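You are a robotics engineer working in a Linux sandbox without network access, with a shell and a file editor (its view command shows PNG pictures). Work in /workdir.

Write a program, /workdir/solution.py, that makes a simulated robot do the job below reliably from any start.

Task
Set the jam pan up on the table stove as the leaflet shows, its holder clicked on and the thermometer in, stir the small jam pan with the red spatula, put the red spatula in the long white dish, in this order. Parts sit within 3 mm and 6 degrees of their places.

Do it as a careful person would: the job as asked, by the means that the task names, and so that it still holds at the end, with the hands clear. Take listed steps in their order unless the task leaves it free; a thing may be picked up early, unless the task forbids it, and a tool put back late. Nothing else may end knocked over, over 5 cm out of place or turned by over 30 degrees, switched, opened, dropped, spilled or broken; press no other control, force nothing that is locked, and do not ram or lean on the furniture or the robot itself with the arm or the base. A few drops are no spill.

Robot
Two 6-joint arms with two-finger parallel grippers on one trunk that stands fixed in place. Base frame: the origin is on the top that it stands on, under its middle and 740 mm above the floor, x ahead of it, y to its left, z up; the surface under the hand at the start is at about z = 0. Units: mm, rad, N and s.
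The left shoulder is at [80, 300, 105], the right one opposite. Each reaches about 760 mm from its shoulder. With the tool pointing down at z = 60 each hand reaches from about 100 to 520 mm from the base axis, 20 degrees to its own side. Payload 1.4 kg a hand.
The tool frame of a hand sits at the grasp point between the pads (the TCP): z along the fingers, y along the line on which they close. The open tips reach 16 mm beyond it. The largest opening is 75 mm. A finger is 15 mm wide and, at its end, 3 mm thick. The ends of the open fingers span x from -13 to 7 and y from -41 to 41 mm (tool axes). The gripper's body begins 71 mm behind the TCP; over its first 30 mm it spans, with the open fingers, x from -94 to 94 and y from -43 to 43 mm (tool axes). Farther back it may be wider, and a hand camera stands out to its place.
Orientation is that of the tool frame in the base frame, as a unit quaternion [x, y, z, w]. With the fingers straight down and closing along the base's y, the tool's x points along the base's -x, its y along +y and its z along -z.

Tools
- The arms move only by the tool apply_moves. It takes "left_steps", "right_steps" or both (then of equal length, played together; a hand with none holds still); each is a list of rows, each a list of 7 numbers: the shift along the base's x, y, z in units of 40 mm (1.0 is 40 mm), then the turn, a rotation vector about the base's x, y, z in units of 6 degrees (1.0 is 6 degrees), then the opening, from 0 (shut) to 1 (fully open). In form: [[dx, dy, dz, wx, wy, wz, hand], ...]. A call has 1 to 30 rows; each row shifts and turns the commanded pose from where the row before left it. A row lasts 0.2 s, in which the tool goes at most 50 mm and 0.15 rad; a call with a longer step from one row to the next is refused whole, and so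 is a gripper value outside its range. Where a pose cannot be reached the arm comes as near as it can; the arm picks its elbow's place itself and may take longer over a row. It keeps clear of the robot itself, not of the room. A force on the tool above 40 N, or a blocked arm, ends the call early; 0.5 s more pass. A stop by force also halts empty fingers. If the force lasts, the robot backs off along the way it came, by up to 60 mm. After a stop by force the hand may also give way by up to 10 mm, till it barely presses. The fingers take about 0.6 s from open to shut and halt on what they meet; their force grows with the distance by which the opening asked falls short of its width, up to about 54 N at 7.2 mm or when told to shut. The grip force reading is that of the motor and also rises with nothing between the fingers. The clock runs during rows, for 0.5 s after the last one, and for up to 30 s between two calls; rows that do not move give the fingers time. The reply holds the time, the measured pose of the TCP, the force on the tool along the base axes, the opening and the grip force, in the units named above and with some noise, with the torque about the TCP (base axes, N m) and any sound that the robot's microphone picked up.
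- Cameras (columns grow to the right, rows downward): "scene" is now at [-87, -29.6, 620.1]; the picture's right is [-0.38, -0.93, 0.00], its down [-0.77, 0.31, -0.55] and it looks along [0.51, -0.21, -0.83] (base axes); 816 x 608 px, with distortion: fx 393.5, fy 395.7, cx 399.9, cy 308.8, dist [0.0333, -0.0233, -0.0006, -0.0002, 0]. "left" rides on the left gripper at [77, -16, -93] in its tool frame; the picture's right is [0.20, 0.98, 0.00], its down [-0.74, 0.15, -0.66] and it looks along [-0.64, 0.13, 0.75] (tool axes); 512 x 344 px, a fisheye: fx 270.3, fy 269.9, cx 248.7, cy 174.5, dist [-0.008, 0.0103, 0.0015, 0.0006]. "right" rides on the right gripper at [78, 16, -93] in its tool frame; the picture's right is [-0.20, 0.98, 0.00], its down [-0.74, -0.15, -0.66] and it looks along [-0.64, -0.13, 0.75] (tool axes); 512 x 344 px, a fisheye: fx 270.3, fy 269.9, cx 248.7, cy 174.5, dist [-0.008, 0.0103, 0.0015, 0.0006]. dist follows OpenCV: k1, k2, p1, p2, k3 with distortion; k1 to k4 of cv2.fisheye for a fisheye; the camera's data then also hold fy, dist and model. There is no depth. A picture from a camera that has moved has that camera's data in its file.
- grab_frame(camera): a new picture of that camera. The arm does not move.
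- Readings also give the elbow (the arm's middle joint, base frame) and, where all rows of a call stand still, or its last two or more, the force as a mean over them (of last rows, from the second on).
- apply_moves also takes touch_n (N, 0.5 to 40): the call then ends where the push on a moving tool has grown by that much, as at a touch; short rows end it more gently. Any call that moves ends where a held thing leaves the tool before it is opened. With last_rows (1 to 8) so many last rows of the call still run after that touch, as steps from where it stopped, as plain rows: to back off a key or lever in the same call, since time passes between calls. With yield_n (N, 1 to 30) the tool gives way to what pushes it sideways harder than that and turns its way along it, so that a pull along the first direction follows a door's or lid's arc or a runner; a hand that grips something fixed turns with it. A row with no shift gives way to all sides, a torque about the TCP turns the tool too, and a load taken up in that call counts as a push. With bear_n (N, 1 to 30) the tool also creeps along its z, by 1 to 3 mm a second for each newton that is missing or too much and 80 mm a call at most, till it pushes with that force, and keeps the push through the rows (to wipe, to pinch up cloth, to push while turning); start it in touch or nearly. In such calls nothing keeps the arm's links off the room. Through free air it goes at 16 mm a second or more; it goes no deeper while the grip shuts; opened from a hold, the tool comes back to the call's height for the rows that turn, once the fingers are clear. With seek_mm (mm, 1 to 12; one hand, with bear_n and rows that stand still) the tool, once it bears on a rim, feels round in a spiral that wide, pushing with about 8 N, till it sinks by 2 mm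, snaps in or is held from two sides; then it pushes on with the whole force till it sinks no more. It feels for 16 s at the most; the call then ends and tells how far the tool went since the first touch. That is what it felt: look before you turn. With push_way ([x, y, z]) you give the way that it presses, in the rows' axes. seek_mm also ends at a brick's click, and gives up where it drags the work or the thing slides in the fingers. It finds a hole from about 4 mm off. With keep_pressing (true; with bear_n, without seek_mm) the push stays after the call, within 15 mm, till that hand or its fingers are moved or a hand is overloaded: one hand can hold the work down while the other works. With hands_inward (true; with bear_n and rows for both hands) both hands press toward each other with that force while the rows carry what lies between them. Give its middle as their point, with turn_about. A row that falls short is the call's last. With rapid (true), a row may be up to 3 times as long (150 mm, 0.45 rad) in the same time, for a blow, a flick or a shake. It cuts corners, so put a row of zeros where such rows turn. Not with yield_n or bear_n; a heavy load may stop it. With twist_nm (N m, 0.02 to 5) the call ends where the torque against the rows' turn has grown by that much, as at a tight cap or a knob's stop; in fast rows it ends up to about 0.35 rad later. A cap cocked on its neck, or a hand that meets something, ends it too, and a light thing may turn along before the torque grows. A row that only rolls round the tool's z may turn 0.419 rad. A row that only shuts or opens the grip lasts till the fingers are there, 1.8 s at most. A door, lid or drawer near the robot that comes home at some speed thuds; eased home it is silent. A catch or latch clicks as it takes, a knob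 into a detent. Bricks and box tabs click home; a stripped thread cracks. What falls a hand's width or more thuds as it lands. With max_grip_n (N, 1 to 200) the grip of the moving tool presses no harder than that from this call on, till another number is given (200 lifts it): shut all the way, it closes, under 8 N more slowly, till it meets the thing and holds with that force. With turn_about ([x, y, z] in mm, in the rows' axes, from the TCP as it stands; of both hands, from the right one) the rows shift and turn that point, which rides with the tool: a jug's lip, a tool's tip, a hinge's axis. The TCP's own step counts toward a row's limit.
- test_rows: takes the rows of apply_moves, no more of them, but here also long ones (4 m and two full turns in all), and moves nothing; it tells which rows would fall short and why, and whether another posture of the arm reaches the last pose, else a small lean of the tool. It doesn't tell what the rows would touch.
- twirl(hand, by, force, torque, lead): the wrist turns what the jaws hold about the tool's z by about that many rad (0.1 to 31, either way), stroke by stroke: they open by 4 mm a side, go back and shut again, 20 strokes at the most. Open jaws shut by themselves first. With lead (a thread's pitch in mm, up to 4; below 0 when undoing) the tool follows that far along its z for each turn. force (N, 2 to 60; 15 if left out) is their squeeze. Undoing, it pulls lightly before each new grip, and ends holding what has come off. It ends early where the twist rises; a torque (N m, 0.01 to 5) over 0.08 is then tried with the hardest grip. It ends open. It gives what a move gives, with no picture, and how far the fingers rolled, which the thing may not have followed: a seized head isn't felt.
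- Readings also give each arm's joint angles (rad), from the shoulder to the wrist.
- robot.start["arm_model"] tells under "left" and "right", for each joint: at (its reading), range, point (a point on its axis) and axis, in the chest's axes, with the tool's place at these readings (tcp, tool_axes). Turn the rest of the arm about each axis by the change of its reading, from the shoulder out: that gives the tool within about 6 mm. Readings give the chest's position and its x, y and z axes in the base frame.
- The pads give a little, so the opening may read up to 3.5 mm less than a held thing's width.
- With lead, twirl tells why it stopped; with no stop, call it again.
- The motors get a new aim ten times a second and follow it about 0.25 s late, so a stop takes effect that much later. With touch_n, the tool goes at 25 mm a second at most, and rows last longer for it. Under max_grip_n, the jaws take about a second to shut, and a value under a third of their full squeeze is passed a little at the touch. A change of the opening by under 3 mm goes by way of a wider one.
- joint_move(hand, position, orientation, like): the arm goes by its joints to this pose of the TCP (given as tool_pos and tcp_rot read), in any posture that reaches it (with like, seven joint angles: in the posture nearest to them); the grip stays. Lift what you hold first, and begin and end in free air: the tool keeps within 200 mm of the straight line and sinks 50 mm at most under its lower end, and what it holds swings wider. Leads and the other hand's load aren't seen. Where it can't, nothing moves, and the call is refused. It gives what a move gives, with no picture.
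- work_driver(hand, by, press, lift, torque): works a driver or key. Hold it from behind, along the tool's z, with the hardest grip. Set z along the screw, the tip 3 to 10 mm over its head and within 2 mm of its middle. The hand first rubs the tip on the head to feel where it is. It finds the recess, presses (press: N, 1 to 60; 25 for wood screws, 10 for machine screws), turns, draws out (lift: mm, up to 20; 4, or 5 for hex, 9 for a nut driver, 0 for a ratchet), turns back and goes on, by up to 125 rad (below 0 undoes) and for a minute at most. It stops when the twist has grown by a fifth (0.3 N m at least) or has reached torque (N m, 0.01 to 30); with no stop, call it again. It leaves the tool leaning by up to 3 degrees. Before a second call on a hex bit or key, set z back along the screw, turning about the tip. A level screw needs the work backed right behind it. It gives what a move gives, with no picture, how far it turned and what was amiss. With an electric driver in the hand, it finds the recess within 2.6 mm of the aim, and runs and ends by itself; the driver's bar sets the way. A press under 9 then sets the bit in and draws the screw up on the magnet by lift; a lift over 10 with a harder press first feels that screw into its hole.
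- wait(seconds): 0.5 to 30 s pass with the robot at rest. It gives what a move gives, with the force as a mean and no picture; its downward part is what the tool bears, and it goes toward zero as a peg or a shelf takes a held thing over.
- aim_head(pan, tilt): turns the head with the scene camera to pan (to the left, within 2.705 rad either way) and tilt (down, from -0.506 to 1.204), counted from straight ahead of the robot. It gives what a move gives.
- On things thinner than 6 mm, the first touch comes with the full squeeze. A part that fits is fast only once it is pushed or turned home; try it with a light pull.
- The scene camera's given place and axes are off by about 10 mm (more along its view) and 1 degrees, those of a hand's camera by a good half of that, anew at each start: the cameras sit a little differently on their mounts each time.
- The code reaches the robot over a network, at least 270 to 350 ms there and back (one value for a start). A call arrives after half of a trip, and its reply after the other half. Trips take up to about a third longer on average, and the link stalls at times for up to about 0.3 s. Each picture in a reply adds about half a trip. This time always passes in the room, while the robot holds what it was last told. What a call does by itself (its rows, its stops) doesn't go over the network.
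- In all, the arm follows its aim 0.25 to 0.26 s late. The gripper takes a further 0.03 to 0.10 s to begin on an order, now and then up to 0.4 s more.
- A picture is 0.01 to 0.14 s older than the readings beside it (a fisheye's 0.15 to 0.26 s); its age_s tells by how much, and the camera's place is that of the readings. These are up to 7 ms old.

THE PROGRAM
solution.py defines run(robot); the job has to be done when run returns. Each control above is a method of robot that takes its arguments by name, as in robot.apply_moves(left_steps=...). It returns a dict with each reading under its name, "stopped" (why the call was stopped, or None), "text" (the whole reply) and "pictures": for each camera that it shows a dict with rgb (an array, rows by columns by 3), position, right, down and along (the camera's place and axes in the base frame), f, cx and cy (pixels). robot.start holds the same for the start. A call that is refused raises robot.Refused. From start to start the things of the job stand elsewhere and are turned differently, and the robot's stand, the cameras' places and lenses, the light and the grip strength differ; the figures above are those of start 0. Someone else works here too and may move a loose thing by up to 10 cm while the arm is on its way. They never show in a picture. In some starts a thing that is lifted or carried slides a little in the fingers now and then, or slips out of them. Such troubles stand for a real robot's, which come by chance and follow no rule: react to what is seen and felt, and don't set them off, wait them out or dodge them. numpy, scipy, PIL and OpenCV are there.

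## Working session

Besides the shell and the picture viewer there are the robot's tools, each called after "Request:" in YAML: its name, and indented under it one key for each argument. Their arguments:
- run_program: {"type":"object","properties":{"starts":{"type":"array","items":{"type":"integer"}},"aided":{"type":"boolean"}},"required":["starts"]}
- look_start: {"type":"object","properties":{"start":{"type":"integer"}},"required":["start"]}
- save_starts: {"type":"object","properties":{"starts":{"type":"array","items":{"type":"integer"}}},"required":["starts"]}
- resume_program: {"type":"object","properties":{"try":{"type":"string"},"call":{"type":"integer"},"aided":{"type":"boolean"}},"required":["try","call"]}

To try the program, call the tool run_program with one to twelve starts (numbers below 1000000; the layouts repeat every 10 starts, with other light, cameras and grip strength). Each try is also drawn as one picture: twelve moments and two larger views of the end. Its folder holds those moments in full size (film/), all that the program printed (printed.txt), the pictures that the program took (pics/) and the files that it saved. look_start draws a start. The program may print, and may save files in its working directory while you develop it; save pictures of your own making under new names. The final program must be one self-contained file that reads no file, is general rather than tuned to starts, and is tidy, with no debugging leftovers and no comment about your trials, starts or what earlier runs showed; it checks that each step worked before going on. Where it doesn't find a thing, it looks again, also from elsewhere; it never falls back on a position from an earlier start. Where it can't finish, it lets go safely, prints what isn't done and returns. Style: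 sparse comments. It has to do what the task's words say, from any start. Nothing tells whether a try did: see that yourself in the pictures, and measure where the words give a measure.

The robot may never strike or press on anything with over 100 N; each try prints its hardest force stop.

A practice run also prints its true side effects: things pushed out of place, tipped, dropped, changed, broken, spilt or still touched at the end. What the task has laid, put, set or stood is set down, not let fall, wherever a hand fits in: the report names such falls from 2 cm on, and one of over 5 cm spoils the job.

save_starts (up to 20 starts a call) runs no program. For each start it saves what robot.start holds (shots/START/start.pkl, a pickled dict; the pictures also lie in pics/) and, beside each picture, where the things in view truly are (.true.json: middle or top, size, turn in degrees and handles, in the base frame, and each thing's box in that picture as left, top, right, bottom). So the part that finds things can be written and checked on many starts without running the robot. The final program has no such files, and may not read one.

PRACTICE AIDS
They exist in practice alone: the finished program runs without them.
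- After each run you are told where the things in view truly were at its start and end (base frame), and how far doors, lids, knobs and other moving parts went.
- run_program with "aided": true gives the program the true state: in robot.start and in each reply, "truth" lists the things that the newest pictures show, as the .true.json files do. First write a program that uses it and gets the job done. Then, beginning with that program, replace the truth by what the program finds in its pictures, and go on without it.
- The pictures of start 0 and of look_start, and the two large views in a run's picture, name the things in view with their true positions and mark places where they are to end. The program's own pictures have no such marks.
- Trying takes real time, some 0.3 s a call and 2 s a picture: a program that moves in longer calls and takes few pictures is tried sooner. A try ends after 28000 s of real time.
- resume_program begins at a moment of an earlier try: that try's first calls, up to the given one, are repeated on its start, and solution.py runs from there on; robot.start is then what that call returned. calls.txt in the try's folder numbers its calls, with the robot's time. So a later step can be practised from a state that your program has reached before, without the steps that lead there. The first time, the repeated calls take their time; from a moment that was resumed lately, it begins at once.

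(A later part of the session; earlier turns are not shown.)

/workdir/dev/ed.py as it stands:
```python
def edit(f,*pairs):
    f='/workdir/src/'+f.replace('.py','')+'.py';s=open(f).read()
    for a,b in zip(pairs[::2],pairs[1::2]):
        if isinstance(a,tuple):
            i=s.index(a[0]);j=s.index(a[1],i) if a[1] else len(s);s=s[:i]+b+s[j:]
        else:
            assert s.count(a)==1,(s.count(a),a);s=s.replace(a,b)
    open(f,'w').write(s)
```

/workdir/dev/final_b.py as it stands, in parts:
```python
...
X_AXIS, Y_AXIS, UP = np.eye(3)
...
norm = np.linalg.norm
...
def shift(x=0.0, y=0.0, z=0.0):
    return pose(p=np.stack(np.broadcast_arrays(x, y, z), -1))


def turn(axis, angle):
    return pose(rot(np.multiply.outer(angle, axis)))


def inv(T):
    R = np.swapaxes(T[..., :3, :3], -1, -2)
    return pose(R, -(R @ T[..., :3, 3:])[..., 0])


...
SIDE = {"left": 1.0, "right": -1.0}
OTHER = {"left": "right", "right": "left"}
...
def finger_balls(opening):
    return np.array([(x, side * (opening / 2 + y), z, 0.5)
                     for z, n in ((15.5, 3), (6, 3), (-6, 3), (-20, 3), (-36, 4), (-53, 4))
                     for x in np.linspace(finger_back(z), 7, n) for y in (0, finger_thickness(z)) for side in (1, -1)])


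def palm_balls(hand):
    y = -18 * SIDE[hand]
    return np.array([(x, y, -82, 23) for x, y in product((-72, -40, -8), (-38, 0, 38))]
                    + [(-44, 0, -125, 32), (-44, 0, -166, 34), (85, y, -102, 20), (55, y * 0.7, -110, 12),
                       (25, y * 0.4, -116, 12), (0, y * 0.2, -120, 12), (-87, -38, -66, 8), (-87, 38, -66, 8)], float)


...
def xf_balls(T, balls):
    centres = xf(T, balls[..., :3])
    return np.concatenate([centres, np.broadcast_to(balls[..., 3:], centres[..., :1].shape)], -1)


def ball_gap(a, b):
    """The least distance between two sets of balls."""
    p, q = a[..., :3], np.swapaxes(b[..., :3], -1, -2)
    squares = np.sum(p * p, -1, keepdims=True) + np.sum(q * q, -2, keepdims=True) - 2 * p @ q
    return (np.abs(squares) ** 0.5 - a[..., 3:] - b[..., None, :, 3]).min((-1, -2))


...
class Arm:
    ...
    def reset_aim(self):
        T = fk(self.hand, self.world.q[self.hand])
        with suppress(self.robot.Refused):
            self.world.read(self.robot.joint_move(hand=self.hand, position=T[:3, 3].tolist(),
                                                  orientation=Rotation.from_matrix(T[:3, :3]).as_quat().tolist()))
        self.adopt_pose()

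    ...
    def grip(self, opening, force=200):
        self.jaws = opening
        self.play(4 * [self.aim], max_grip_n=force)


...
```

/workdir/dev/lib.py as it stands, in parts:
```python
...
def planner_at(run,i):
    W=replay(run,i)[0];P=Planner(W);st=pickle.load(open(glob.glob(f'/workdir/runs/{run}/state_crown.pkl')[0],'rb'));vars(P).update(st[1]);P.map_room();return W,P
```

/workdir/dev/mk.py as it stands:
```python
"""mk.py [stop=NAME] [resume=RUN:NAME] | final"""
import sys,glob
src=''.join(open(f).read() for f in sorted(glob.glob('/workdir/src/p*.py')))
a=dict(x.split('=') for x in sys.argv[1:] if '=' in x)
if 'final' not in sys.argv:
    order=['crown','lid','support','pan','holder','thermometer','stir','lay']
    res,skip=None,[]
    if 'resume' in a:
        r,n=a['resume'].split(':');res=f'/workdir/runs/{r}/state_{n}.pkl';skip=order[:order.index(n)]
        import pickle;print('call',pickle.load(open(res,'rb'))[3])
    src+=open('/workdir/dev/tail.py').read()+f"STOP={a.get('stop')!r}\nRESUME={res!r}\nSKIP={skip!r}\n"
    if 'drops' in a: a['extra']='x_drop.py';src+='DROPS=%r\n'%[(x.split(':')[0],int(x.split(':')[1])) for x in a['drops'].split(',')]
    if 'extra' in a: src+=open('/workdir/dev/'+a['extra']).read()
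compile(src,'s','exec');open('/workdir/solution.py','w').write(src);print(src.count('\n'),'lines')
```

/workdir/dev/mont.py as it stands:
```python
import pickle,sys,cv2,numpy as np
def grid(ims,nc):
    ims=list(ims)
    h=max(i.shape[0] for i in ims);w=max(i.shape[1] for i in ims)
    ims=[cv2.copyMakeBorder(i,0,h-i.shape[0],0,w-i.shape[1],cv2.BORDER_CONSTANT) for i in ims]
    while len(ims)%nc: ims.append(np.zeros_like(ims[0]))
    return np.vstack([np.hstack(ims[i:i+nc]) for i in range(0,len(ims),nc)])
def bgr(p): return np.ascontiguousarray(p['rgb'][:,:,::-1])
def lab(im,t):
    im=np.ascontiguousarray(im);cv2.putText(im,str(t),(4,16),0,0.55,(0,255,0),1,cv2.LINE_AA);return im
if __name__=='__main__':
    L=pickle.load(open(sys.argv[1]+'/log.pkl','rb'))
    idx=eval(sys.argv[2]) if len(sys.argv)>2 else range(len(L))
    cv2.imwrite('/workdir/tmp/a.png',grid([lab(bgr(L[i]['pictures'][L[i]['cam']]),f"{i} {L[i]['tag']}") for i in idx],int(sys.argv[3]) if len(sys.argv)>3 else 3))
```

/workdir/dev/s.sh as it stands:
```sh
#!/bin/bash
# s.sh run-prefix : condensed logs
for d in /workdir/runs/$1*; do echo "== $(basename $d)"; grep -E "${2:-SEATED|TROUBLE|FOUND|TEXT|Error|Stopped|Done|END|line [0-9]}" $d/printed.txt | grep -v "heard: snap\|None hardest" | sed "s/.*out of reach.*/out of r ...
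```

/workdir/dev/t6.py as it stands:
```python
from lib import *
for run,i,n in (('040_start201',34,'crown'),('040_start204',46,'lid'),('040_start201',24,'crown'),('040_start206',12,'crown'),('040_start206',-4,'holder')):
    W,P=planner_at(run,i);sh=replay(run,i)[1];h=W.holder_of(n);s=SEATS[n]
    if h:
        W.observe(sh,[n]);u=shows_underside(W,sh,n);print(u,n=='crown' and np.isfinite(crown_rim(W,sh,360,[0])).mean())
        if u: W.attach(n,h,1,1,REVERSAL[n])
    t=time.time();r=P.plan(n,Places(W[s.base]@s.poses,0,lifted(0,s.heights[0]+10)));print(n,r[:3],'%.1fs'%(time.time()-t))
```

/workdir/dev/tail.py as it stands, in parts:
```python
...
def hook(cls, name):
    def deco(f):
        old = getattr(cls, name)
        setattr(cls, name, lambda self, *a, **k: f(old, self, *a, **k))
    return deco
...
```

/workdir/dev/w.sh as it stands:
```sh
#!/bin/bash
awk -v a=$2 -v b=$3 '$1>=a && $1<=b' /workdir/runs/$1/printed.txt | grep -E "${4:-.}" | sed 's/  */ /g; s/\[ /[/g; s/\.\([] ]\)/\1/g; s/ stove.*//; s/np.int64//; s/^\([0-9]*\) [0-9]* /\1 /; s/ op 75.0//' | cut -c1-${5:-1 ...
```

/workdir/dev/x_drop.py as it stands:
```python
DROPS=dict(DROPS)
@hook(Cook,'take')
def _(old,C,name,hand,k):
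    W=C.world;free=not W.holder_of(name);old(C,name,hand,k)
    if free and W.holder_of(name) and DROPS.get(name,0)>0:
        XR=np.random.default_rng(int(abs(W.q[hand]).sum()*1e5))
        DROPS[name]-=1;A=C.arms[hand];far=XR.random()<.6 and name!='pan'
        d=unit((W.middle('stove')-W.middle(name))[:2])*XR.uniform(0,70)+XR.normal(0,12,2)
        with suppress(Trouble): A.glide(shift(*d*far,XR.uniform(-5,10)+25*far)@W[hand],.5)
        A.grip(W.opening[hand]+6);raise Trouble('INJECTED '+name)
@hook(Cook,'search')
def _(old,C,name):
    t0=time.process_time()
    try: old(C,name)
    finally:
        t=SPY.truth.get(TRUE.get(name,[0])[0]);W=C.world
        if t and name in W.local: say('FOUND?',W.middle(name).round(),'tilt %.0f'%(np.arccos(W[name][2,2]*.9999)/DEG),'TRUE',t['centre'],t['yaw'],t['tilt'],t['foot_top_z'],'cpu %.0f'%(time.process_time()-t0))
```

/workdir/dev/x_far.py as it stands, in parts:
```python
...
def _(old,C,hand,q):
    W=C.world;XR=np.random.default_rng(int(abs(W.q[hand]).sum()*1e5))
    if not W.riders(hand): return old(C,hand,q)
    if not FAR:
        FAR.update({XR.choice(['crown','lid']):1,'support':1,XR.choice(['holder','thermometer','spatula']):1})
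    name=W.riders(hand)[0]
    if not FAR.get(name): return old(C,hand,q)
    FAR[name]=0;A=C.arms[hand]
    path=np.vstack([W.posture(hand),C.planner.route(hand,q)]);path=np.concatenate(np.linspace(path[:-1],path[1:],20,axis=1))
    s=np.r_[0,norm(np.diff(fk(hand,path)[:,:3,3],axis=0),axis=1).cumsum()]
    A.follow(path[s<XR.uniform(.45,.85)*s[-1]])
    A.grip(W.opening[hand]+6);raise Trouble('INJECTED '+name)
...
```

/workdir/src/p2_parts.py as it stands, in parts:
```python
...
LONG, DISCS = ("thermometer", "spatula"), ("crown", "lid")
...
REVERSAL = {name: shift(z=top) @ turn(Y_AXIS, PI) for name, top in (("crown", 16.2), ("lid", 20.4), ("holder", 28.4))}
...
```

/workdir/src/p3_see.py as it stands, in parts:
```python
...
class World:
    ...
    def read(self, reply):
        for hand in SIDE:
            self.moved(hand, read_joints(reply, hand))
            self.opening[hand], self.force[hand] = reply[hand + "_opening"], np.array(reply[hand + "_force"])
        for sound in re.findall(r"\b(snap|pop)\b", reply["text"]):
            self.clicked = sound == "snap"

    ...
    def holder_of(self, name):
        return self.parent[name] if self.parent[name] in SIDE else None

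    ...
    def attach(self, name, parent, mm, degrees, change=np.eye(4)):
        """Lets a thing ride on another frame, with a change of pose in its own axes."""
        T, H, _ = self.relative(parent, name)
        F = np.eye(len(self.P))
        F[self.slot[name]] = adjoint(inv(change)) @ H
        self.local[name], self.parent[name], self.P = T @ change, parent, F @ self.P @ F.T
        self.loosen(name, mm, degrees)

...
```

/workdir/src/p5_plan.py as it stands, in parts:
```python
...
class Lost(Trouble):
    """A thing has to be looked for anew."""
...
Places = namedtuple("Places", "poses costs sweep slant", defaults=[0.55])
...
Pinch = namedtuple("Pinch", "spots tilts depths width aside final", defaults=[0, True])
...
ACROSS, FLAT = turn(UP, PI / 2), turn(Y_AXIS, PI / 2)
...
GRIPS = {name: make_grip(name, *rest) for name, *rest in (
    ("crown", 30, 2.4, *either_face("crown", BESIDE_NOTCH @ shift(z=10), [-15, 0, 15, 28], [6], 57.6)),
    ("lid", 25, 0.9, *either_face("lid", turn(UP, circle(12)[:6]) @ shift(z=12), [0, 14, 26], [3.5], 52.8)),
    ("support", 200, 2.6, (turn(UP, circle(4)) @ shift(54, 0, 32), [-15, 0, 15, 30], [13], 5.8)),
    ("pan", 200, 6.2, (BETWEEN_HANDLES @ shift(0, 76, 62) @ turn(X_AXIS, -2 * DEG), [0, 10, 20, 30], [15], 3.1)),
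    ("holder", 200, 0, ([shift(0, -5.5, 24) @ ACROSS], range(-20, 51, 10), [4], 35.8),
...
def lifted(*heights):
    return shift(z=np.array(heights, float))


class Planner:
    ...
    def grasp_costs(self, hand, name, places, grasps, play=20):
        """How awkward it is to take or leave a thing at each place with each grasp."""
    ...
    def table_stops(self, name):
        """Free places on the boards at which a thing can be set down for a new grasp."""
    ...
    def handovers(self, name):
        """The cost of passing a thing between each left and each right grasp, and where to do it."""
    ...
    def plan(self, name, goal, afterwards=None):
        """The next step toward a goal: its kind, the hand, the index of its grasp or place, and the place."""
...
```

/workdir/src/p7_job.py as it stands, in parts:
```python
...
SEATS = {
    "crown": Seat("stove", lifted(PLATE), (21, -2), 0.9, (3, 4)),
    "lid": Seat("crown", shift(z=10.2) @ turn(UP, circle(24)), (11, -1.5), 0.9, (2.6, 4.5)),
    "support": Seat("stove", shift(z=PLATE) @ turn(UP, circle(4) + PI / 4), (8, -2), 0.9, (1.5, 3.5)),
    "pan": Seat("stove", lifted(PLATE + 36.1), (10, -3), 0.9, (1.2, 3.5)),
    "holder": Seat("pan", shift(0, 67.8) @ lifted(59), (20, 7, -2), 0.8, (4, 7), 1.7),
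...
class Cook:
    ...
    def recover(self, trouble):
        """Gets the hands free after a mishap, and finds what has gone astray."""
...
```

```bash
cd /workdir/dev; cat > t7.py <<'E'
from lib import *
for run,i,n in (('040_start201',34,'crown'),('040_start204',46,'lid')):
    W,P=planner_at(run,i);h=W.holder_of(n);s=SEATS[n];g=GRIPS[n]
    W.attach(n,h,1,1,REVERSAL[n]);held=norm((g.grasps-inv(W.local[n]))*[1,1,1,.02],axis=(1,2)).argmin()
    c=P.handovers(n)[0];c=c[held] if h=='left' else c[:,held]
    B=[xf_balls(g.grasps,np.r_[palm_balls(x),finger_balls(g.opening)]) for x in (h,OTHER[h])];gap=ball_gap(B[0][held],B[1])
    st=P.table_stops(n)
    print(n,h,held,g.final[held],np.sort(c)[:5],np.sort(gap)[-6:],P.grasp_costs(OTHER[h],n,Places(W[s.base]@s.poses,0,lifted(0,21)),g.grasps).min(),len(st.poses),P.grasp_costs(OTHER[h],n,st,g.grasps).min(initial=99))
E
python t7.py
```

```text
crown left 77 False [6.21 6.39 6.42 6.75 6.95] [34.05 34.05 35.15 35.15 35.93 35.93] 1.6700993659579446 24 6.349158797229445
lid right 70 False [7.22 7.51 7.61 7.73 7.85] [35.09 35.09 37.68 37.68 38.65 38.65] inf 24 99.0
```

```bash
cd /workdir/dev; cat > e.py <<'E'
from ed import edit
edit('p5_plan',
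('def either_face(','ACROSS, FLAT = turn'),
'''def either_face(name, spots, *rest):
    return Pinch(spots, *rest), Pinch(REVERSAL[name] @ spots, *rest, final=False)


def by_the_edge(degrees, height, thickness):
    return Pinch(turn(UP, np.radians(degrees)) @ shift(27, 0, height) @ FLAT @ ACROSS, [0], [13], thickness, 0, False)


''',
'[6], 57.6)),','[6], 57.6),\n     by_the_edge(range(-60, 241, 15), 8.1, 16.2)),',
'[3.5], 52.8)),','[3.5], 52.8),\n     by_the_edge(range(0, 360, 30), 10.4, 8.8)),')
edit('p7_job',
'''        maybe_reversed, arm.bearing = name in DISCS and (giver or name in world.fallen), grip.weight
        world.fallen.discard(name)
''','''        maybe_reversed = name in DISCS and grip.final[k] and (giver or name in world.fallen)
        world.fallen.discard(name)
        arm.bearing = grip.weight
''')
E
python e.py; python t6.py; cat > t7.py <<'E'
from lib import *
for run,i,n in (('040_start204',12,'crown'),('040_start204',46,'lid')):
    W,P=planner_at(run,i);s=SEATS[n];g=GRIPS[n];out=Counter();m=g.final.sum()
    for k in range(m,2*m,5):
        W.parent[n]='right';W.local[n]=inv(g.grasps[k])
        try: r=P.plan(n,Places(W[s.base]@s.poses,0,lifted(0,s.heights[0]+10)));out[r[0],float(g.widths[r[2]])]+=1
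        except Trouble: out['none']+=1
    print(n,out)
E
python t7.py
```

```text
True 0.8055555555555556
crown ('pass', 'left', np.int64(39)) 3.2s
True False
lid ('pass', 'right', np.int64(30)) 1.6s
False 0.8416666666666667
crown ('finish', 'right', np.int64(0)) 0.0s
False 0.8388888888888889
crown ('finish', 'right', np.int64(0)) 0.0s
holder ('take', 'right', np.int64(92)) 2.7s
crown Counter({('pass', 57.6): 8, ('pass', 16.2): 7})
lid Counter({('pass', 8.8): 4, ('pass', 52.8): 3, 'none': 1})
```

```bash
cd /workdir/dev; cat > e.py <<'E'
from ed import edit
edit('p5_plan',
'if name in LONG or name in DISCS and holder and not grip.final[held]:','if name in LONG + DISCS:',
'''            self.meetings[name] = np.where(gap > 25, costs + 40 / gap.clip(25), np.inf), places.poses[best]
''','''            costs += 40 / gap.clip(1) + 15 * (name in DISCS)
            self.meetings[name] = np.where(gap > (15 if name in DISCS else 25), costs, np.inf), places.poses[best]
''')
E
python e.py; python t7.py
cat > x_lost2.py <<'E'
@hook(Cook,'survey')
def _(old,C):
    old(C);W=C.world;W.read(SPY.r.start)
    for h in SIDE: C.arms[h].jaws=W.opening[h];C.arms[h].reset_aim()
    C.recover(Lost(RESUME.split('state_')[1][:-4]))
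E
sed -n '/^@hook(Cook,.search.)/,$p' x_drop.py >> x_lost2.py
grep -A4 "INJECTED lid" ../runs/040_start204/printed.txt | cut -c1-60; grep -A4 "INJECTED crown" ../runs/040_start201/printed.txt | cut -c1-60;grep -A4 "INJECTED holder" ../runs/040_start206/printed.txt | cut -c1-60; python mk.py resume=040_start204:lid stop=support extra=x_lost2.py
```

```text
crown Counter({('pass', 16.2): 13, ('pass', 57.6): 2})
lid Counter({('pass', 8.8): 7, ('pass', 52.8): 1})
53 114 TROUBLE INJECTED lid
54 118    grip right (0, 25) 0.0 19.6
55 120    grip right (np.float64(72.8),) 73.1 0.1
56 122     go r 5 [ 411. -335.  185.] off [-1.  -0.9  0.8] F
57 126     go l 11 [ 376. -215.  155.] off [-2.  -0.3 -1. ] 
51 134 TROUBLE INJECTED crown
52 139    grip right (0, 30) 1.0 0.0
53 141    grip right (75,) 74.9 0.1
54 143     go r 4 [323. -95. 168.] off [ 2.5 -1.  -0.6] F [-
55 145     go l 8 [310.  33. 133.] off [-0.5 -1.8  0.9] F [2
274 578 TROUBLE INJECTED holder
275 580    grip right (0, 200) 0.0 30.1
276 582    grip right (np.float64(55.8),) 56.0 0.0
277 584     go r 5 [ 306. -381.  265.] off [ 1.2  1.4 -0.2] 
278 588     go l 11 [ 273. -266.  185.] off [-2.4 -1.  -1.2]
call 42
2260 lines
```

Request:
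resume_program:
  try: "040_start204"
  call: 56
  aided: true

```text
start 204: the program ran to its end; ended at 339 s after 114 calls; force stops 0; side effects: none; picture: runs/041_start204/film.png
truly, at the start (base frame, mm): table stove middle [383.0, -242.0, 36.0], turned -75.0 degrees; brass burner crown middle [363.0, -504.0, 18.0], turned -19.0 degrees; small burner lid middle [458.0, -503.0, 20.0], turned -179.0 degrees; pan support middle [253.0, 75.0, 32.0], turned 9.0 degrees; small jam pan middle [481.0, 85.0, 48.0], turned -90.0 degrees; sugar thermometer middle [372.0, -684.0, 28.0], turned -89.0 degrees; thermometer holder middle [255.0, -505.0, 40.0], turned -89.0 degrees; red spatula middle [364.0, -599.0, 28.0], turned -89.0 degrees; stove dish top [595.0, -630.0, 4.0], turned -90.0 degrees; blue t-shirt middle [353.0, 310.0, 32.0], its own corners (two of the hem, then the upper outer ends) [[350.0, 389.0, 1.0], [358.0, 317.0, 1.0], [256.0, 261.0, 1.0], [431.0, 365.0, 1.0]], the middle of its top edge [332.0, 226.0, 5.0], 20% lying open; tool board middle [374.0, -584.0, 20.0], turned -89.0 degrees; green jar cloth middle [628.0, 315.0, 15.0], its own corners [[594.0, 358.0, 3.0], [609.0, 224.0, 35.0], [683.0, 219.0, 10.0], [699.0, 363.0, 1.0]], 39% lying open; pan board middle [390.0, 60.0, 5.0], turned -90.0 degrees; checked tea towel middle [330.0, -828.0, 26.0], its own corners [[342.0, -760.0, 1.0], [235.0, -794.0, 1.0], [270.0, -888.0, 1.0], [355.0, -780.0, 38.0]], 21% lying open
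truly, at the end (base frame, mm): table stove middle [383.0, -242.0, 36.0], turned -75.0 degrees; brass burner crown middle [388.0, -241.0, 64.0], turned -75.0 degrees; small burner lid middle [387.0, -241.0, 74.0], turned -61.0 degrees; pan support middle [253.0, 75.0, 32.0], turned 9.0 degrees; small jam pan middle [481.0, 85.0, 48.0], turned -90.0 degrees; sugar thermometer middle [371.0, -686.0, 28.0], turned -90.0 degrees; thermometer holder middle [255.0, -506.0, 39.0], turned -90.0 degrees; red spatula middle [364.0, -601.0, 28.0], turned -90.0 degrees; stove dish top [595.0, -630.0, 4.0], turned -90.0 degrees; table stove leaflet middle [670.0, -255.0, 133.0], turned -90.0 degrees; pan board middle [390.0, 60.0, 5.0], turned -90.0 degrees; tool board middle [374.0, -586.0, 20.0], turned -90.0 degrees; blue t-shirt middle [354.0, 310.0, 32.0], its own corners (two of the hem, then the upper outer ends) [[350.0, 389.0, 1.0], [358.0, 317.0, 1.0], [256.0, 261.0, 1.0], [431.0, 365.0, 1.0]], the middle of its top edge [332.0, 226.0, 5.0], 20% lying open
```

```bash
cd /workdir/dev; ./s.sh 041 "TROUBLE|FOUND\?|TEXT|PLAN|grip .*\(0|SEATED|Error|line [0-9]" | cut -c1-110;  ./w.sh 040_start204 64 73 "go|grip" 80; python mk.py resume=040_start201:crown stop=lid extra=x_lost2.py
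```

```text
== 041_start204
44 TROUBLE the lid is not where it was
49 FOUND? [462 -414 1] tilt 1 TRUE [464, -409, 8] -165.0 180 [0, 16] cpu 2
49 PLAN lid ('take', 'right', (1))
59 grip right (0, 25) 19.1 25.6
61 TROUBLE the lid is not where it was
66 FOUND? [460 -412 2] tilt 1 TRUE [464, -408, 8] -165.0 180 [0, 16] cpu 2
66 PLAN lid ('take', 'right', (28))
76 grip right (0, 25) 52.6 21.2
79 PLAN lid ('pass', 'right', (88))
91 grip left (0, 25) 8.3 36.0
94 PLAN lid ('pass', 'left', (73))
103 grip right (0, 25) 9.0 25.6
106 PLAN lid ('pass', 'right', (47))
118 grip left (0, 25) 52.6 26.2
121 PLAN lid ('pass', 'left', (13))
135 grip right (0, 25) 52.6 21.4
140 PLAN lid ('finish', 'right', (2))
156 lid True [0.1 -1 0.1] [0 0 -0.1] TRUE [-0.3 -1 ] yaw 14 tilt 0 z [66, 82]
64 go r 3 [450 -414 42] off [-0.2 0.4 0.5] F [0 -1 2] op 73.1
66 go r 3 [451 -414 27] off [-1.4 -0.4 -0.9] F [-1 -0 2] op 73.1
67 go r 3 [452 -414 25] off [-3.6 -0.6 11.7] F [-2 0 7] op 73.1
68 go r 5 [455 -412 27] off [-0 1.9 0.6] F [-6 2 -2] op 73.1
69 go r 5 [454 -415 27] off [-1 -1.1 0.6] F [-6 3 -2] op 73.1
71 grip right (0, 25) 19.1 26.2
72 grip right (np.float64(74.8),) 74.9 0.0
73 go r 5 [444 -415 71] off [-0 -0.5 -0.2] F [-0 0 -2] op 74.9
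call 17
2260 lines
```

Request:
resume_program:
  try: "040_start201"
  call: 54
  aided: true

```text
start 201: the program ran to its end; ended at 314 s after 87 calls; force stops 0; side effects: none; picture: runs/042_start201/film.png
truly, at the start (base frame, mm): table stove middle [273.0, 44.0, 36.0], turned 166.0 degrees; brass burner crown middle [347.0, -210.0, 18.0], turned -17.0 degrees; small burner lid middle [442.0, -206.0, 20.0], turned -177.0 degrees; pan support middle [257.0, 362.0, 32.0], turned 128.0 degrees; small jam pan middle [481.0, 385.0, 48.0], turned -90.0 degrees; sugar thermometer middle [362.0, -390.0, 28.0], turned -87.0 degrees; thermometer holder middle [239.0, -215.0, 40.0], turned -87.0 degrees; red spatula middle [351.0, -305.0, 28.0], turned -87.0 degrees; stove dish top [595.0, -330.0, 4.0], turned -90.0 degrees; tool board middle [360.0, -290.0, 20.0], turned -87.0 degrees; pan board middle [390.0, 360.0, 5.0], turned -90.0 degrees; long white dish middle [595.0, -330.0, 8.0], turned -90.0 degrees; checked tea towel middle [330.0, -528.0, 26.0], its own corners [[342.0, -460.0, 1.0], [235.0, -494.0, 1.0], [270.0, -588.0, 1.0], [355.0, -480.0, 38.0]], 21% lying open; blue t-shirt middle [354.0, 610.0, 32.0], its own corners (two of the hem, then the upper outer ends) [[350.0, 689.0, 1.0], [358.0, 617.0, 1.0], [256.0, 561.0, 1.0], [431.0, 665.0, 1.0]], the middle of its top edge [332.0, 526.0, 5.0], 20% lying open; table stove leaflet middle [670.0, 45.0, 133.0], turned -90.0 degrees; green jar cloth middle [628.0, 615.0, 15.0], its own corners [[594.0, 658.0, 3.0], [609.0, 524.0, 35.0], [683.0, 519.0, 10.0], [699.0, 663.0, 1.0]], 39% lying open
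truly, at the end (base frame, mm): table stove middle [273.0, 44.0, 36.0], turned 166.0 degrees; brass burner crown middle [272.0, 39.0, 64.0], turned 165.0 degrees; small burner lid middle [442.0, -206.0, 20.0], turned -177.0 degrees; pan support middle [257.0, 362.0, 32.0], turned 128.0 degrees; small jam pan middle [481.0, 385.0, 48.0], turned -90.0 degrees; sugar thermometer middle [362.0, -390.0, 28.0], turned -87.0 degrees; thermometer holder middle [238.0, -215.0, 39.0], turned -87.0 degrees; red spatula middle [351.0, -305.0, 28.0], turned -87.0 degrees; stove dish top [595.0, -330.0, 4.0], turned -90.0 degrees; pan board middle [390.0, 360.0, 5.0], turned -90.0 degrees; tool board middle [360.0, -290.0, 20.0], turned -87.0 degrees; table stove leaflet middle [670.0, 45.0, 133.0], turned -90.0 degrees; blue t-shirt middle [354.0, 610.0, 32.0], its own corners (two of the hem, then the upper outer ends) [[350.0, 689.0, 1.0], [358.0, 617.0, 1.0], [256.0, 561.0, 1.0], [431.0, 665.0, 1.0]], the middle of its top edge [332.0, 526.0, 5.0], 20% lying open
```

```bash
cd /workdir/dev; ./s.sh 042 "TROUBLE|TEXT|PLAN|SEATED|Error|line [0-9]" | cut -c1-110; sed -i "s/FAR.update(.*/FAR.update({'crown':1,'lid':1,'holder':1,XR.choice(['thermometer','spatula']):1})/; s/uniform(.45,.85)/uniform(.2,.55)/" x_far.py; python mk.py extra=x_far.py; awk 'length>120{print FILENAME": "FNR}' ../src/*
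```

```text
== 042_start201
19 TROUBLE the crown is not where it was
35 PLAN crown ('take', 'left', (5))
50 PLAN crown ('pass', 'left', (39))
68 PLAN crown ('rest', 'right', (9))
78 PLAN crown ('take', 'right', (56))
88 PLAN crown ('finish', 'right', (0))
104 crown True [0.3 -0.8 0 ] [0 0 -1] TRUE [-0.2 -0.9] yaw -1 tilt 0 z [56, 72]
2273 lines
```

Request:
run_program:
  starts: [212,215,216,217,219]
  aided: true

```text
start 212: the program ran to its end; ended at 1310 s after 619 calls; force stops 0; side effects: none; picture: runs/043_start212/film.png
truly, at the start (base frame, mm): table stove middle [310.0, -268.0, 36.0], turned 170.0 degrees; brass burner crown middle [361.0, -506.0, 18.0], turned -19.0 degrees; small burner lid middle [456.0, -505.0, 20.0], turned -179.0 degrees; pan support middle [229.0, 80.0, 32.0], turned -77.0 degrees; small jam pan middle [455.0, 82.0, 48.0], turned -92.0 degrees; sugar thermometer middle [371.0, -686.0, 28.0], turned -89.0 degrees; thermometer holder middle [253.0, -508.0, 40.0], turned -89.0 degrees; red spatula middle [363.0, -601.0, 28.0], turned -89.0 degrees; stove dish top [595.0, -630.0, 4.0], turned -90.0 degrees; blue t-shirt middle [354.0, 310.0, 32.0], its own corners (two of the hem, then the upper outer ends) [[350.0, 389.0, 1.0], [358.0, 317.0, 1.0], [256.0, 261.0, 1.0], [431.0, 365.0, 1.0]], the middle of its top edge [332.0, 226.0, 5.0], 20% lying open; green jar cloth middle [628.0, 315.0, 15.0], its own corners [[594.0, 358.0, 3.0], [609.0, 224.0, 35.0], [683.0, 219.0, 10.0], [699.0, 363.0, 1.0]], 39% lying open; pan board middle [363.0, 59.0, 5.0], turned -92.0 degrees; table stove leaflet middle [670.0, -255.0, 133.0], turned -90.0 degrees; tool board middle [372.0, -586.0, 20.0], turned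 -89.0 degrees; long white dish middle [595.0, -630.0, 8.0], turned -90.0 degrees
truly, at the end (base frame, mm): table stove middle [310.0, -268.0, 36.0], turned 170.0 degrees; pan support middle [311.0, -275.0, 78.0], turned -100.0 degrees; small jam pan middle [310.0, -276.0, 130.0], turned 171.0 degrees; sugar thermometer middle [301.0, -334.0, 199.0], turned -8.0 degrees; thermometer holder middle [300.0, -340.0, 167.0], turned 172.0 degrees; red spatula middle [593.0, -631.0, 9.0], turned 178.0 degrees; stove dish top [595.0, -630.0, 4.0], turned -90.0 degrees; blue t-shirt middle [354.0, 310.0, 32.0], its own corners (two of the hem, then the upper outer ends) [[350.0, 389.0, 1.0], [358.0, 317.0, 1.0], [256.0, 261.0, 1.0], [431.0, 365.0, 1.0]], the middle of its top edge [332.0, 226.0, 5.0], 20% lying open; pan board middle [363.0, 60.0, 5.0], turned -92.0 degrees; green jar cloth middle [628.0, 315.0, 15.0], its own corners [[594.0, 358.0, 3.0], [609.0, 224.0, 35.0], [683.0, 219.0, 10.0], [699.0, 363.0, 1.0]], 39% lying open

start 215: the program ran to its end; ended at 1018 s after 475 calls; force stops 0; side effects: none; picture: runs/043_start215/film.png
truly, at the start (base frame, mm): table stove middle [274.0, 56.0, 36.0], turned 92.0 degrees; brass burner crown middle [346.0, -202.0, 18.0], turned -18.0 degrees; small burner lid middle [441.0, -198.0, 20.0], turned -178.0 degrees; pan support middle [301.0, 314.0, 32.0], turned -92.0 degrees; small jam pan middle [478.0, 377.0, 48.0], turned -92.0 degrees; sugar thermometer middle [360.0, -381.0, 28.0], turned -88.0 degrees; thermometer holder middle [238.0, -206.0, 40.0], turned -88.0 degrees; red spatula middle [349.0, -297.0, 28.0], turned -88.0 degrees; stove dish top [595.0, -330.0,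 4.0], turned -90.0 degrees; tool board middle [359.0, -281.0, 20.0], turned -88.0 degrees; pan board middle [386.0, 354.0, 5.0], turned -92.0 degrees; long white dish middle [595.0, -330.0, 8.0], turned -90.0 degrees; checked tea towel middle [330.0, -528.0, 26.0], its own corners [[342.0, -460.0, 1.0], [235.0, -494.0, 1.0], [270.0, -588.0, 1.0], [355.0, -480.0, 38.0]], 21% lying open; blue t-shirt middle [354.0, 610.0, 32.0], its own corners (two of the hem, then the upper outer ends) [[350.0, 689.0, 1.0], [358.0, 617.0, 1.0], [256.0, 561.0, 1.0], [431.0, 665.0, 1.0]], the middle of its top edge [332.0, 526.0, 5.0], 20% lying open; table stove leaflet middle [670.0, 45.0, 133.0], turned -90.0 degrees; green jar cloth middle [628.0, 615.0, 15.0], its own corners [[594.0, 658.0, 3.0], [609.0, 524.0, 35.0], [683.0, 519.0, 10.0], [699.0, 663.0, 1.0]], 39% lying open
truly, at the end (base frame, mm): table stove middle [274.0, 56.0, 36.0], turned 92.0 degrees; pan support middle [268.0, 56.0, 78.0], turned -88.0 degrees; small jam pan middle [264.0, 56.0, 130.0], turned 92.0 degrees; sugar thermometer middle [205.0, 54.0, 199.0], turned 92.0 degrees; thermometer holder middle [199.0, 53.0, 167.0], turned 91.0 degrees; red spatula middle [597.0, -330.0, 9.0], turned 180.0 degrees; stove dish top [595.0, -330.0, 4.0], turned -90.0 degrees; pan board middle [386.0, 354.0, 5.0], turned -92.0 degrees; tool board middle [359.0, -281.0, 20.0], turned -88.0 degrees; table stove leaflet middle [670.0, 45.0, 133.0], turned -90.0 degrees; long white dish middle [595.0, -330.0, 8.0], turned -90.0 degrees; blue t-shirt middle [354.0, 610.0, 32.0], its own corners (two of the hem, then the upper outer ends) [[350.0, 689.0, 1.0], [358.0, 617.0, 1.0], [256.0, 561.0, 1.0], [431.0, 665.0,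 1.0]], the middle of its top edge [332.0, 526.0, 5.0], 20% lying open

start 216: the program ran to its end; ended at 1329 s after 550 calls; force stops 0; side effects: none; picture: runs/043_start216/film.png
truly, at the start (base frame, mm): table stove middle [385.0, -279.0, 36.0], turned -81.0 degrees; brass burner crown middle [357.0, -496.0, 18.0], turned -22.0 degrees; small burner lid middle [452.0, -499.0, 20.0], turned 178.0 degrees; pan support middle [249.0, 91.0, 32.0], turned 14.0 degrees; small jam pan middle [481.0, 85.0, 48.0], turned -90.0 degrees; sugar thermometer middle [358.0, -676.0, 28.0], turned -92.0 degrees; thermometer holder middle [249.0, -493.0, 40.0], turned -92.0 degrees; red spatula middle [354.0, -591.0, 28.0], turned -92.0 degrees; stove dish top [595.0, -630.0, 4.0], turned -90.0 degrees; blue t-shirt middle [353.0, 310.0, 32.0], its own corners (two of the hem, then the upper outer ends) [[350.0, 389.0, 1.0], [358.0, 317.0, 1.0], [256.0, 261.0, 1.0], [431.0, 365.0, 1.0]], the middle of its top edge [332.0, 226.0, 5.0], 20% lying open; tool board middle [364.0, -576.0, 20.0], turned -92.0 degrees; green jar cloth middle [628.0, 315.0, 15.0], its own corners [[594.0, 358.0, 3.0], [609.0, 224.0, 35.0], [683.0, 219.0, 10.0], [699.0, 363.0, 1.0]], 39% lying open; pan board middle [390.0, 60.0, 5.0], turned -90.0 degrees; checked tea towel middle [330.0, -828.0, 26.0], its own corners [[342.0, -760.0, 1.0], [235.0, -794.0, 1.0], [270.0, -888.0, 1.0], [355.0, -780.0, 38.0]], 21% lying open
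truly, at the end (base frame, mm): table stove middle [385.0, -279.0, 36.0], turned -81.0 degrees; pan support middle [392.0, -277.0, 78.0], turned -81.0 degrees; small jam pan middle [395.0, -277.0, 130.0], turned -78.0 degrees; thermometer holder middle [458.0, -263.0, 167.0], turned -78.0 degrees; red spatula middle [354.0, -591.0, 28.0], turned -92.0 degrees; stove dish top [595.0, -630.0, 4.0], turned -90.0 degrees; pan board middle [392.0, 57.0, 5.0], turned -89.0 degrees; blue t-shirt middle [354.0, 310.0, 32.0], its own corners (two of the hem, then the upper outer ends) [[350.0, 389.0, 1.0], [358.0, 317.0, 1.0], [256.0, 261.0, 1.0], [431.0, 365.0, 1.0]], the middle of its top edge [332.0, 226.0, 5.0], 20% lying open; green jar cloth middle [628.0, 315.0, 15.0], its own corners [[594.0, 358.0, 3.0], [609.0, 224.0, 35.0], [683.0, 219.0, 10.0], [699.0, 363.0, 1.0]], 39% lying open; table stove leaflet middle [670.0, -255.0, 133.0], turned -90.0 degrees

start 217: the program ran to its end; ended at 1366 s after 713 calls; force stops 0; side effects: none; picture: runs/043_start217/film.png
truly, at the start (base frame, mm): table stove middle [408.0, -271.0, 36.0], turned 99.0 degrees; brass burner crown middle [350.0, -506.0, 18.0], turned -25.0 degrees; small burner lid middle [445.0, -515.0, 20.0], turned 175.0 degrees; pan support middle [219.0, 59.0, 32.0], turned -104.0 degrees; small jam pan middle [489.0, 52.0, 48.0], turned 176.0 degrees; sugar thermometer middle [341.0, -686.0, 28.0], turned -95.0 degrees; thermometer holder middle [243.0, -496.0, 40.0], turned -95.0 degrees; red spatula middle [342.0, -601.0, 28.0], turned -95.0 degrees; stove dish top [595.0, -630.0, 4.0], turned -90.0 degrees; blue t-shirt middle [354.0, 310.0, 32.0], its own corners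 (two of the hem, then the upper outer ends) [[350.0, 389.0, 1.0], [358.0, 317.0, 1.0], [256.0, 261.0, 1.0], [431.0, 365.0, 1.0]], the middle of its top edge [332.0, 226.0, 5.0], 20% lying open; tool board middle [353.0, -587.0, 20.0], turned -95.0 degrees; green jar cloth middle [628.0, 315.0, 15.0], its own corners [[594.0, 358.0, 3.0], [609.0, 224.0, 35.0], [683.0, 219.0, 10.0], [699.0, 363.0, 1.0]], 39% lying open; pan board middle [368.0, 58.0, 5.0], turned -92.0 degrees; checked tea towel middle [330.0, -828.0, 26.0], its own corners [[342.0, -760.0, 1.0], [235.0, -794.0, 1.0], [270.0, -888.0, 1.0], [355.0, -780.0, 38.0]], 21% lying open
truly, at the end (base frame, mm): table stove middle [408.0, -271.0, 36.0], turned 99.0 degrees; pan support middle [402.0, -270.0, 78.0], turned -171.0 degrees; small jam pan middle [399.0, -271.0, 130.0], turned 99.0 degrees; sugar thermometer middle [340.0, -281.0, 199.0], turned -81.0 degrees; thermometer holder middle [335.0, -282.0, 167.0], turned 100.0 degrees; red spatula middle [597.0, -631.0, 9.0], turned -2.0 degrees; stove dish top [595.0, -630.0, 4.0], turned -90.0 degrees; pan board middle [368.0, 57.0, 5.0], turned -92.0 degrees; blue t-shirt middle [354.0, 310.0, 32.0], its own corners (two of the hem, then the upper outer ends) [[350.0, 389.0, 1.0], [358.0, 317.0, 1.0], [256.0, 261.0, 1.0], [431.0, 365.0, 1.0]], the middle of its top edge [332.0, 226.0, 5.0], 20% lying open; table stove leaflet middle [670.0, -255.0, 133.0], turned -90.0 degrees

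start 219: the program ran to its end; ended at 1055 s after 467 calls; force stops 0; side effects: stove spatula was dropped, not set down; picture: runs/043_start219/film.png
truly, at the start (base frame, mm): table stove middle [376.0, -256.0, 36.0], turned -97.0 degrees; brass burner crown middle [365.0, -495.0, 18.0], turned -20.0 degrees; small burner lid middle [460.0, -495.0, 20.0], turned 180.0 degrees; pan support middle [241.0, 77.0, 32.0], turned -157.0 degrees; small jam pan middle [468.0, 75.0, 48.0], turned -91.0 degrees; sugar thermometer middle [373.0, -675.0, 28.0], turned -90.0 degrees; thermometer holder middle [257.0, -495.0, 40.0], turned -90.0 degrees; red spatula middle [365.0, -590.0, 28.0], turned -90.0 degrees; stove dish top [595.0, -630.0, 4.0], turned -90.0 degrees; blue t-shirt middle [353.0, 310.0, 32.0], its own corners (two of the hem, then the upper outer ends) [[350.0, 389.0, 1.0], [358.0, 317.0, 1.0], [256.0, 261.0, 1.0], [431.0, 365.0, 1.0]], the middle of its top edge [332.0, 226.0, 5.0], 20% lying open; green jar cloth middle [628.0, 315.0, 15.0], its own corners [[594.0, 358.0, 3.0], [609.0, 224.0, 35.0], [683.0, 219.0, 10.0], [699.0, 363.0, 1.0]], 39% lying open; pan board middle [376.0, 51.0, 5.0], turned -91.0 degrees; table stove leaflet middle [670.0, -227.0, 133.0], turned -89.0 degrees; tool board middle [375.0, -575.0, 20.0], turned -90.0 degrees; long white dish middle [595.0, -630.0, 8.0], turned -90.0 degrees
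truly, at the end (base frame, mm): table stove middle [376.0, -256.0, 36.0], turned -97.0 degrees; pan support middle [382.0, -257.0, 78.0], turned 173.0 degrees; small jam pan middle [386.0, -258.0, 130.0], turned -96.0 degrees; sugar thermometer middle [445.0, -263.0, 199.0], turned -97.0 degrees; thermometer holder middle [451.0, -264.0, 167.0], turned -96.0 degrees; red spatula middle [530.0, -563.0, 21.0], turned -128.0 degrees; stove dish top [595.0, -630.0, 4.0], turned -90.0 degrees; pan board middle [376.0, 51.0, 5.0], turned -91.0 degrees; blue t-shirt middle [354.0, 310.0, 32.0], its own corners (two of the hem, then the upper outer ends) [[350.0, 389.0, 1.0], [358.0, 317.0, 1.0], [256.0, 261.0, 1.0], [431.0, 365.0, 1.0]], the middle of its top edge [332.0, 226.0, 5.0], 20% lying open; table stove leaflet middle [670.0, -227.0, 133.0], turned -89.0 degrees; green jar cloth middle [628.0, 315.0, 15.0], its own corners [[594.0, 358.0, 3.0], [609.0, 224.0, 35.0], [683.0, 219.0, 10.0], [699.0, 363.0, 1.0]], 39% lying open
```

```bash
cd /workdir/dev; ./s.sh 043 "TROUBLE|FOUND\?|TEXT|Error|Stopped|Done|line [0-9]" | cut -c1-220 | head -120
```

```text
== 043_start212
31 TROUBLE INJECTED crown
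39 FOUND? [304 -477 15] tilt 1 TRUE [305, -480, 18] -84.0 180 [10, 26] cpu 2
111 TROUBLE INJECTED lid
129 FOUND? [432 -409 8] tilt 1 TRUE [436, -415, 8] -168.0 0 [0, 16] cpu 9
242 TROUBLE INJECTED holder
260 FOUND? [384 -547 23] tilt 88 TRUE [387, -552, 24] 45.0 90 [10, 38] cpu 17
385 TEXT None heard: thud
385 TROUBLE INJECTED thermometer
413 FOUND? [499 -396 10] tilt 89 TRUE [501, -401, 12] -137.0 90 [0, 24] cpu 64
Done: the stove is set up, the jam is stirred and the spatula lies in the dish.
== 043_start215
29 TEXT None heard: thud
29 TROUBLE INJECTED crown
42 FOUND? [290 -94 7] tilt 2 TRUE [300, -99, 8] 21.0 0 [0, 16] cpu 8
81 TROUBLE INJECTED lid
89 FOUND? [414 -65 1] tilt 1 TRUE [423, -70, 8] -171.0 180 [0, 16] cpu 2
205 TROUBLE INJECTED holder
218 FOUND? [284 -194 26] tilt 1 TRUE [292, -197, 26] -48.0 0 [10, 42] cpu 12
297 TROUBLE INJECTED thermometer
321 FOUND? [403 -271 28] tilt 97 TRUE [411, -273, 27] -90.0 96 [10, 45] cpu 60
Done: the stove is set up, the jam is stirred and the spatula lies in the dish.
== 043_start216
31 TROUBLE INJECTED crown
49 FOUND? [378 -441 17] tilt 20 TRUE [360, -433, 17] -23.0 20 [-3, 37] cpu 12
60 TEXT stopped in row 9 SLIP
60 TROUBLE the right arm stopped in row 9 SLIP
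90 FOUND? [384 -440 17] tilt 20 TRUE [366, -433, 17] -40.0 20 [-4, 38] cpu 21
122 TROUBLE INJECTED lid
130 FOUND? [458 -460 11] tilt 1 TRUE [440, -451, 18] -175.0 180 [10, 26] cpu 2
291 TROUBLE the pan does not sit right
339 TROUBLE INJECTED holder
357 FOUND? [460 -421 17] tilt 90 TRUE [442, -415, 16] 34.0 90 [-7, 38] cpu 18
496 TEXT None heard: thud
496 TROUBLE INJECTED thermometer
550 FOUND? [609 -325 214] tilt 45 TRUE [525, -245, 5] -171.0 89 [-2, 13] cpu 249
550 TROUBLE the thermometer is nowhere to be seen
== 043_start217
29 TROUBLE INJECTED crown
37 FOUND? [358 -465 15] tilt 1 TRUE [365, -467, 18] -2.0 0 [10, 26] cpu 3
90 TROUBLE INJECTED lid
98 FOUND? [450 -441 8] tilt 11 TRUE [459, -444, 9] 175.0 12 [-4, 22] cpu 2
162 TROUBLE the lid does not go down into its place
233 TROUBLE the lid does not go down into its place
382 TROUBLE INJECTED holder
400 FOUND? [282 -486 27] tilt 1 TRUE [290, -488, 26] 167.0 0 [10, 42] cpu 21
597 TROUBLE INJECTED spatula
620 FOUND? [461 -533 17] tilt 88 TRUE [467, -535, 17] -75.0 88 [8, 27] cpu 48
Done: the stove is set up, the jam is stirred and the spatula lies in the dish.
== 043_start219
27 FOUND? [373 -673 24] tilt 91 TRUE [373, -675, 28] -90.0 90 [22, 34] cpu 10
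41 TROUBLE INJECTED crown
49 FOUND? [367 -444 16] tilt 1 TRUE [366, -448, 18] -39.0 0 [10, 26] cpu 2
119 TROUBLE INJECTED lid
127 FOUND? [449 -447 12] tilt 1 TRUE [450, -453, 18] 160.0 180 [10, 26] cpu 2
223 TEXT None heard: thud
223 TROUBLE INJECTED holder
231 FOUND? [307 -464 26] tilt 2 TRUE [307, -469, 26] -87.0 0 [10, 42] cpu 5
298 TEXT stopped in row 6 SLIP
298 TROUBLE the right arm stopped in row 6 SLIP
306 FOUND? [384 -676 21] tilt 89 TRUE [375, -676, 28] -90.0 90 [22, 34] cpu 5
414 TEXT None heard: thud
414 TROUBLE INJECTED spatula
467 FOUND? [460 -563 259] tilt 60 TRUE [530, -563, 21] -128.0 91 [14, 27] cpu 289
467 TROUBLE the spatula is nowhere to be seen
```

```bash
cd /workdir; wc -l src/*; ls; ls dev; cat dev/mk.py
```

```text
   213 src/p1_geo.py
   194 src/p2_parts.py
   464 src/p3_see.py
   235 src/p4_find.py
   351 src/p5_plan.py
   134 src/p6_move.py
   530 src/p7_job.py
  2121 total
dev
pics
runs
shots
solution.py
src
start0
tmp
G.json
ba.sh
ba1.py
ba2.py
base0.py
bun.pkl
bun.py
c.py
cam.py
ck.py
cu.py
cw.py
cy.py
cz.py
d1.pkl
d2.pkl
e.py
e1.py
e2.py
e3.py
e4.py
e5.py
ed.py
en.py
ends.py
err.pkl
err.py
err2.py
ev.py
ffit.py
final_a.py
final_b.py
fl.py
fs.py
fx.py
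hb.py
insp.py
jump.py
kin.py
kin0.py
lib.py
mer.py
mesh.py
mk.py
mont.py
mounts.pkl
mv.py
mv2.py
ng.py
ng2.py
o1
o2
ov.py
p.sh
pb.py
pb2.py
pe.py
pf.py
pf2.py
pf3.py
pl.py
plot.py
pm.py
pt.py
pv.py
q1.py
q2.py
r1.py
r2.py
r3.py
r4.py
rec.pkl
red.py
ring.py
rp.py
s.sh
st.py
sug.py
sug2.py
sug3.py
sv1.py
sv2.py
sv3.py
t.py
t1.py
t2.py
t3.py
t4.py
t5.py
t6.py
t7.py
ta.py
tail.py
tb.py
tc.py
th.py
th2.py
ts.py
tt.py
util.py
v.py
w.sh
x1.py
x_drop.py
x_far.py
x_lost.py
x_lost2.py
x_pan.py
x_stir.py
y.py
z.py
zoom.py
"""mk.py [stop=NAME] [resume=RUN:NAME] | final"""
import sys,glob
src=''.join(open(f).read() for f in sorted(glob.glob('/workdir/src/p*.py')))
a=dict(x.split('=') for x in sys.argv[1:] if '=' in x)
if 'final' not in sys.argv:
    order=['crown','lid','support','pan','holder','thermometer','stir','lay']
    res,skip=None,[]
    if 'resume' in a:
        r,n=a['resume'].split(':');res=f'/workdir/runs/{r}/state_{n}.pkl';skip=order[:order.index(n)]
        import pickle;print('call',pickle.load(open(res,'rb'))[3])
    src+=open('/workdir/dev/tail.py').read()+f"STOP={a.get('stop')!r}\nRESUME={res!r}\nSKIP={skip!r}\n"
    if 'drops' in a: a['extra']='x_drop.py';src+='DROPS=%r\n'%[(x.split(':')[0],int(x.split(':')[1])) for x in a['drops'].split(',')]
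    if 'extra' in a: src+=open('/workdir/dev/'+a['extra']).read()
compile(src,'s','exec');open('/workdir/solution.py','w').write(src);print(src.count('\n'),'lines')
```

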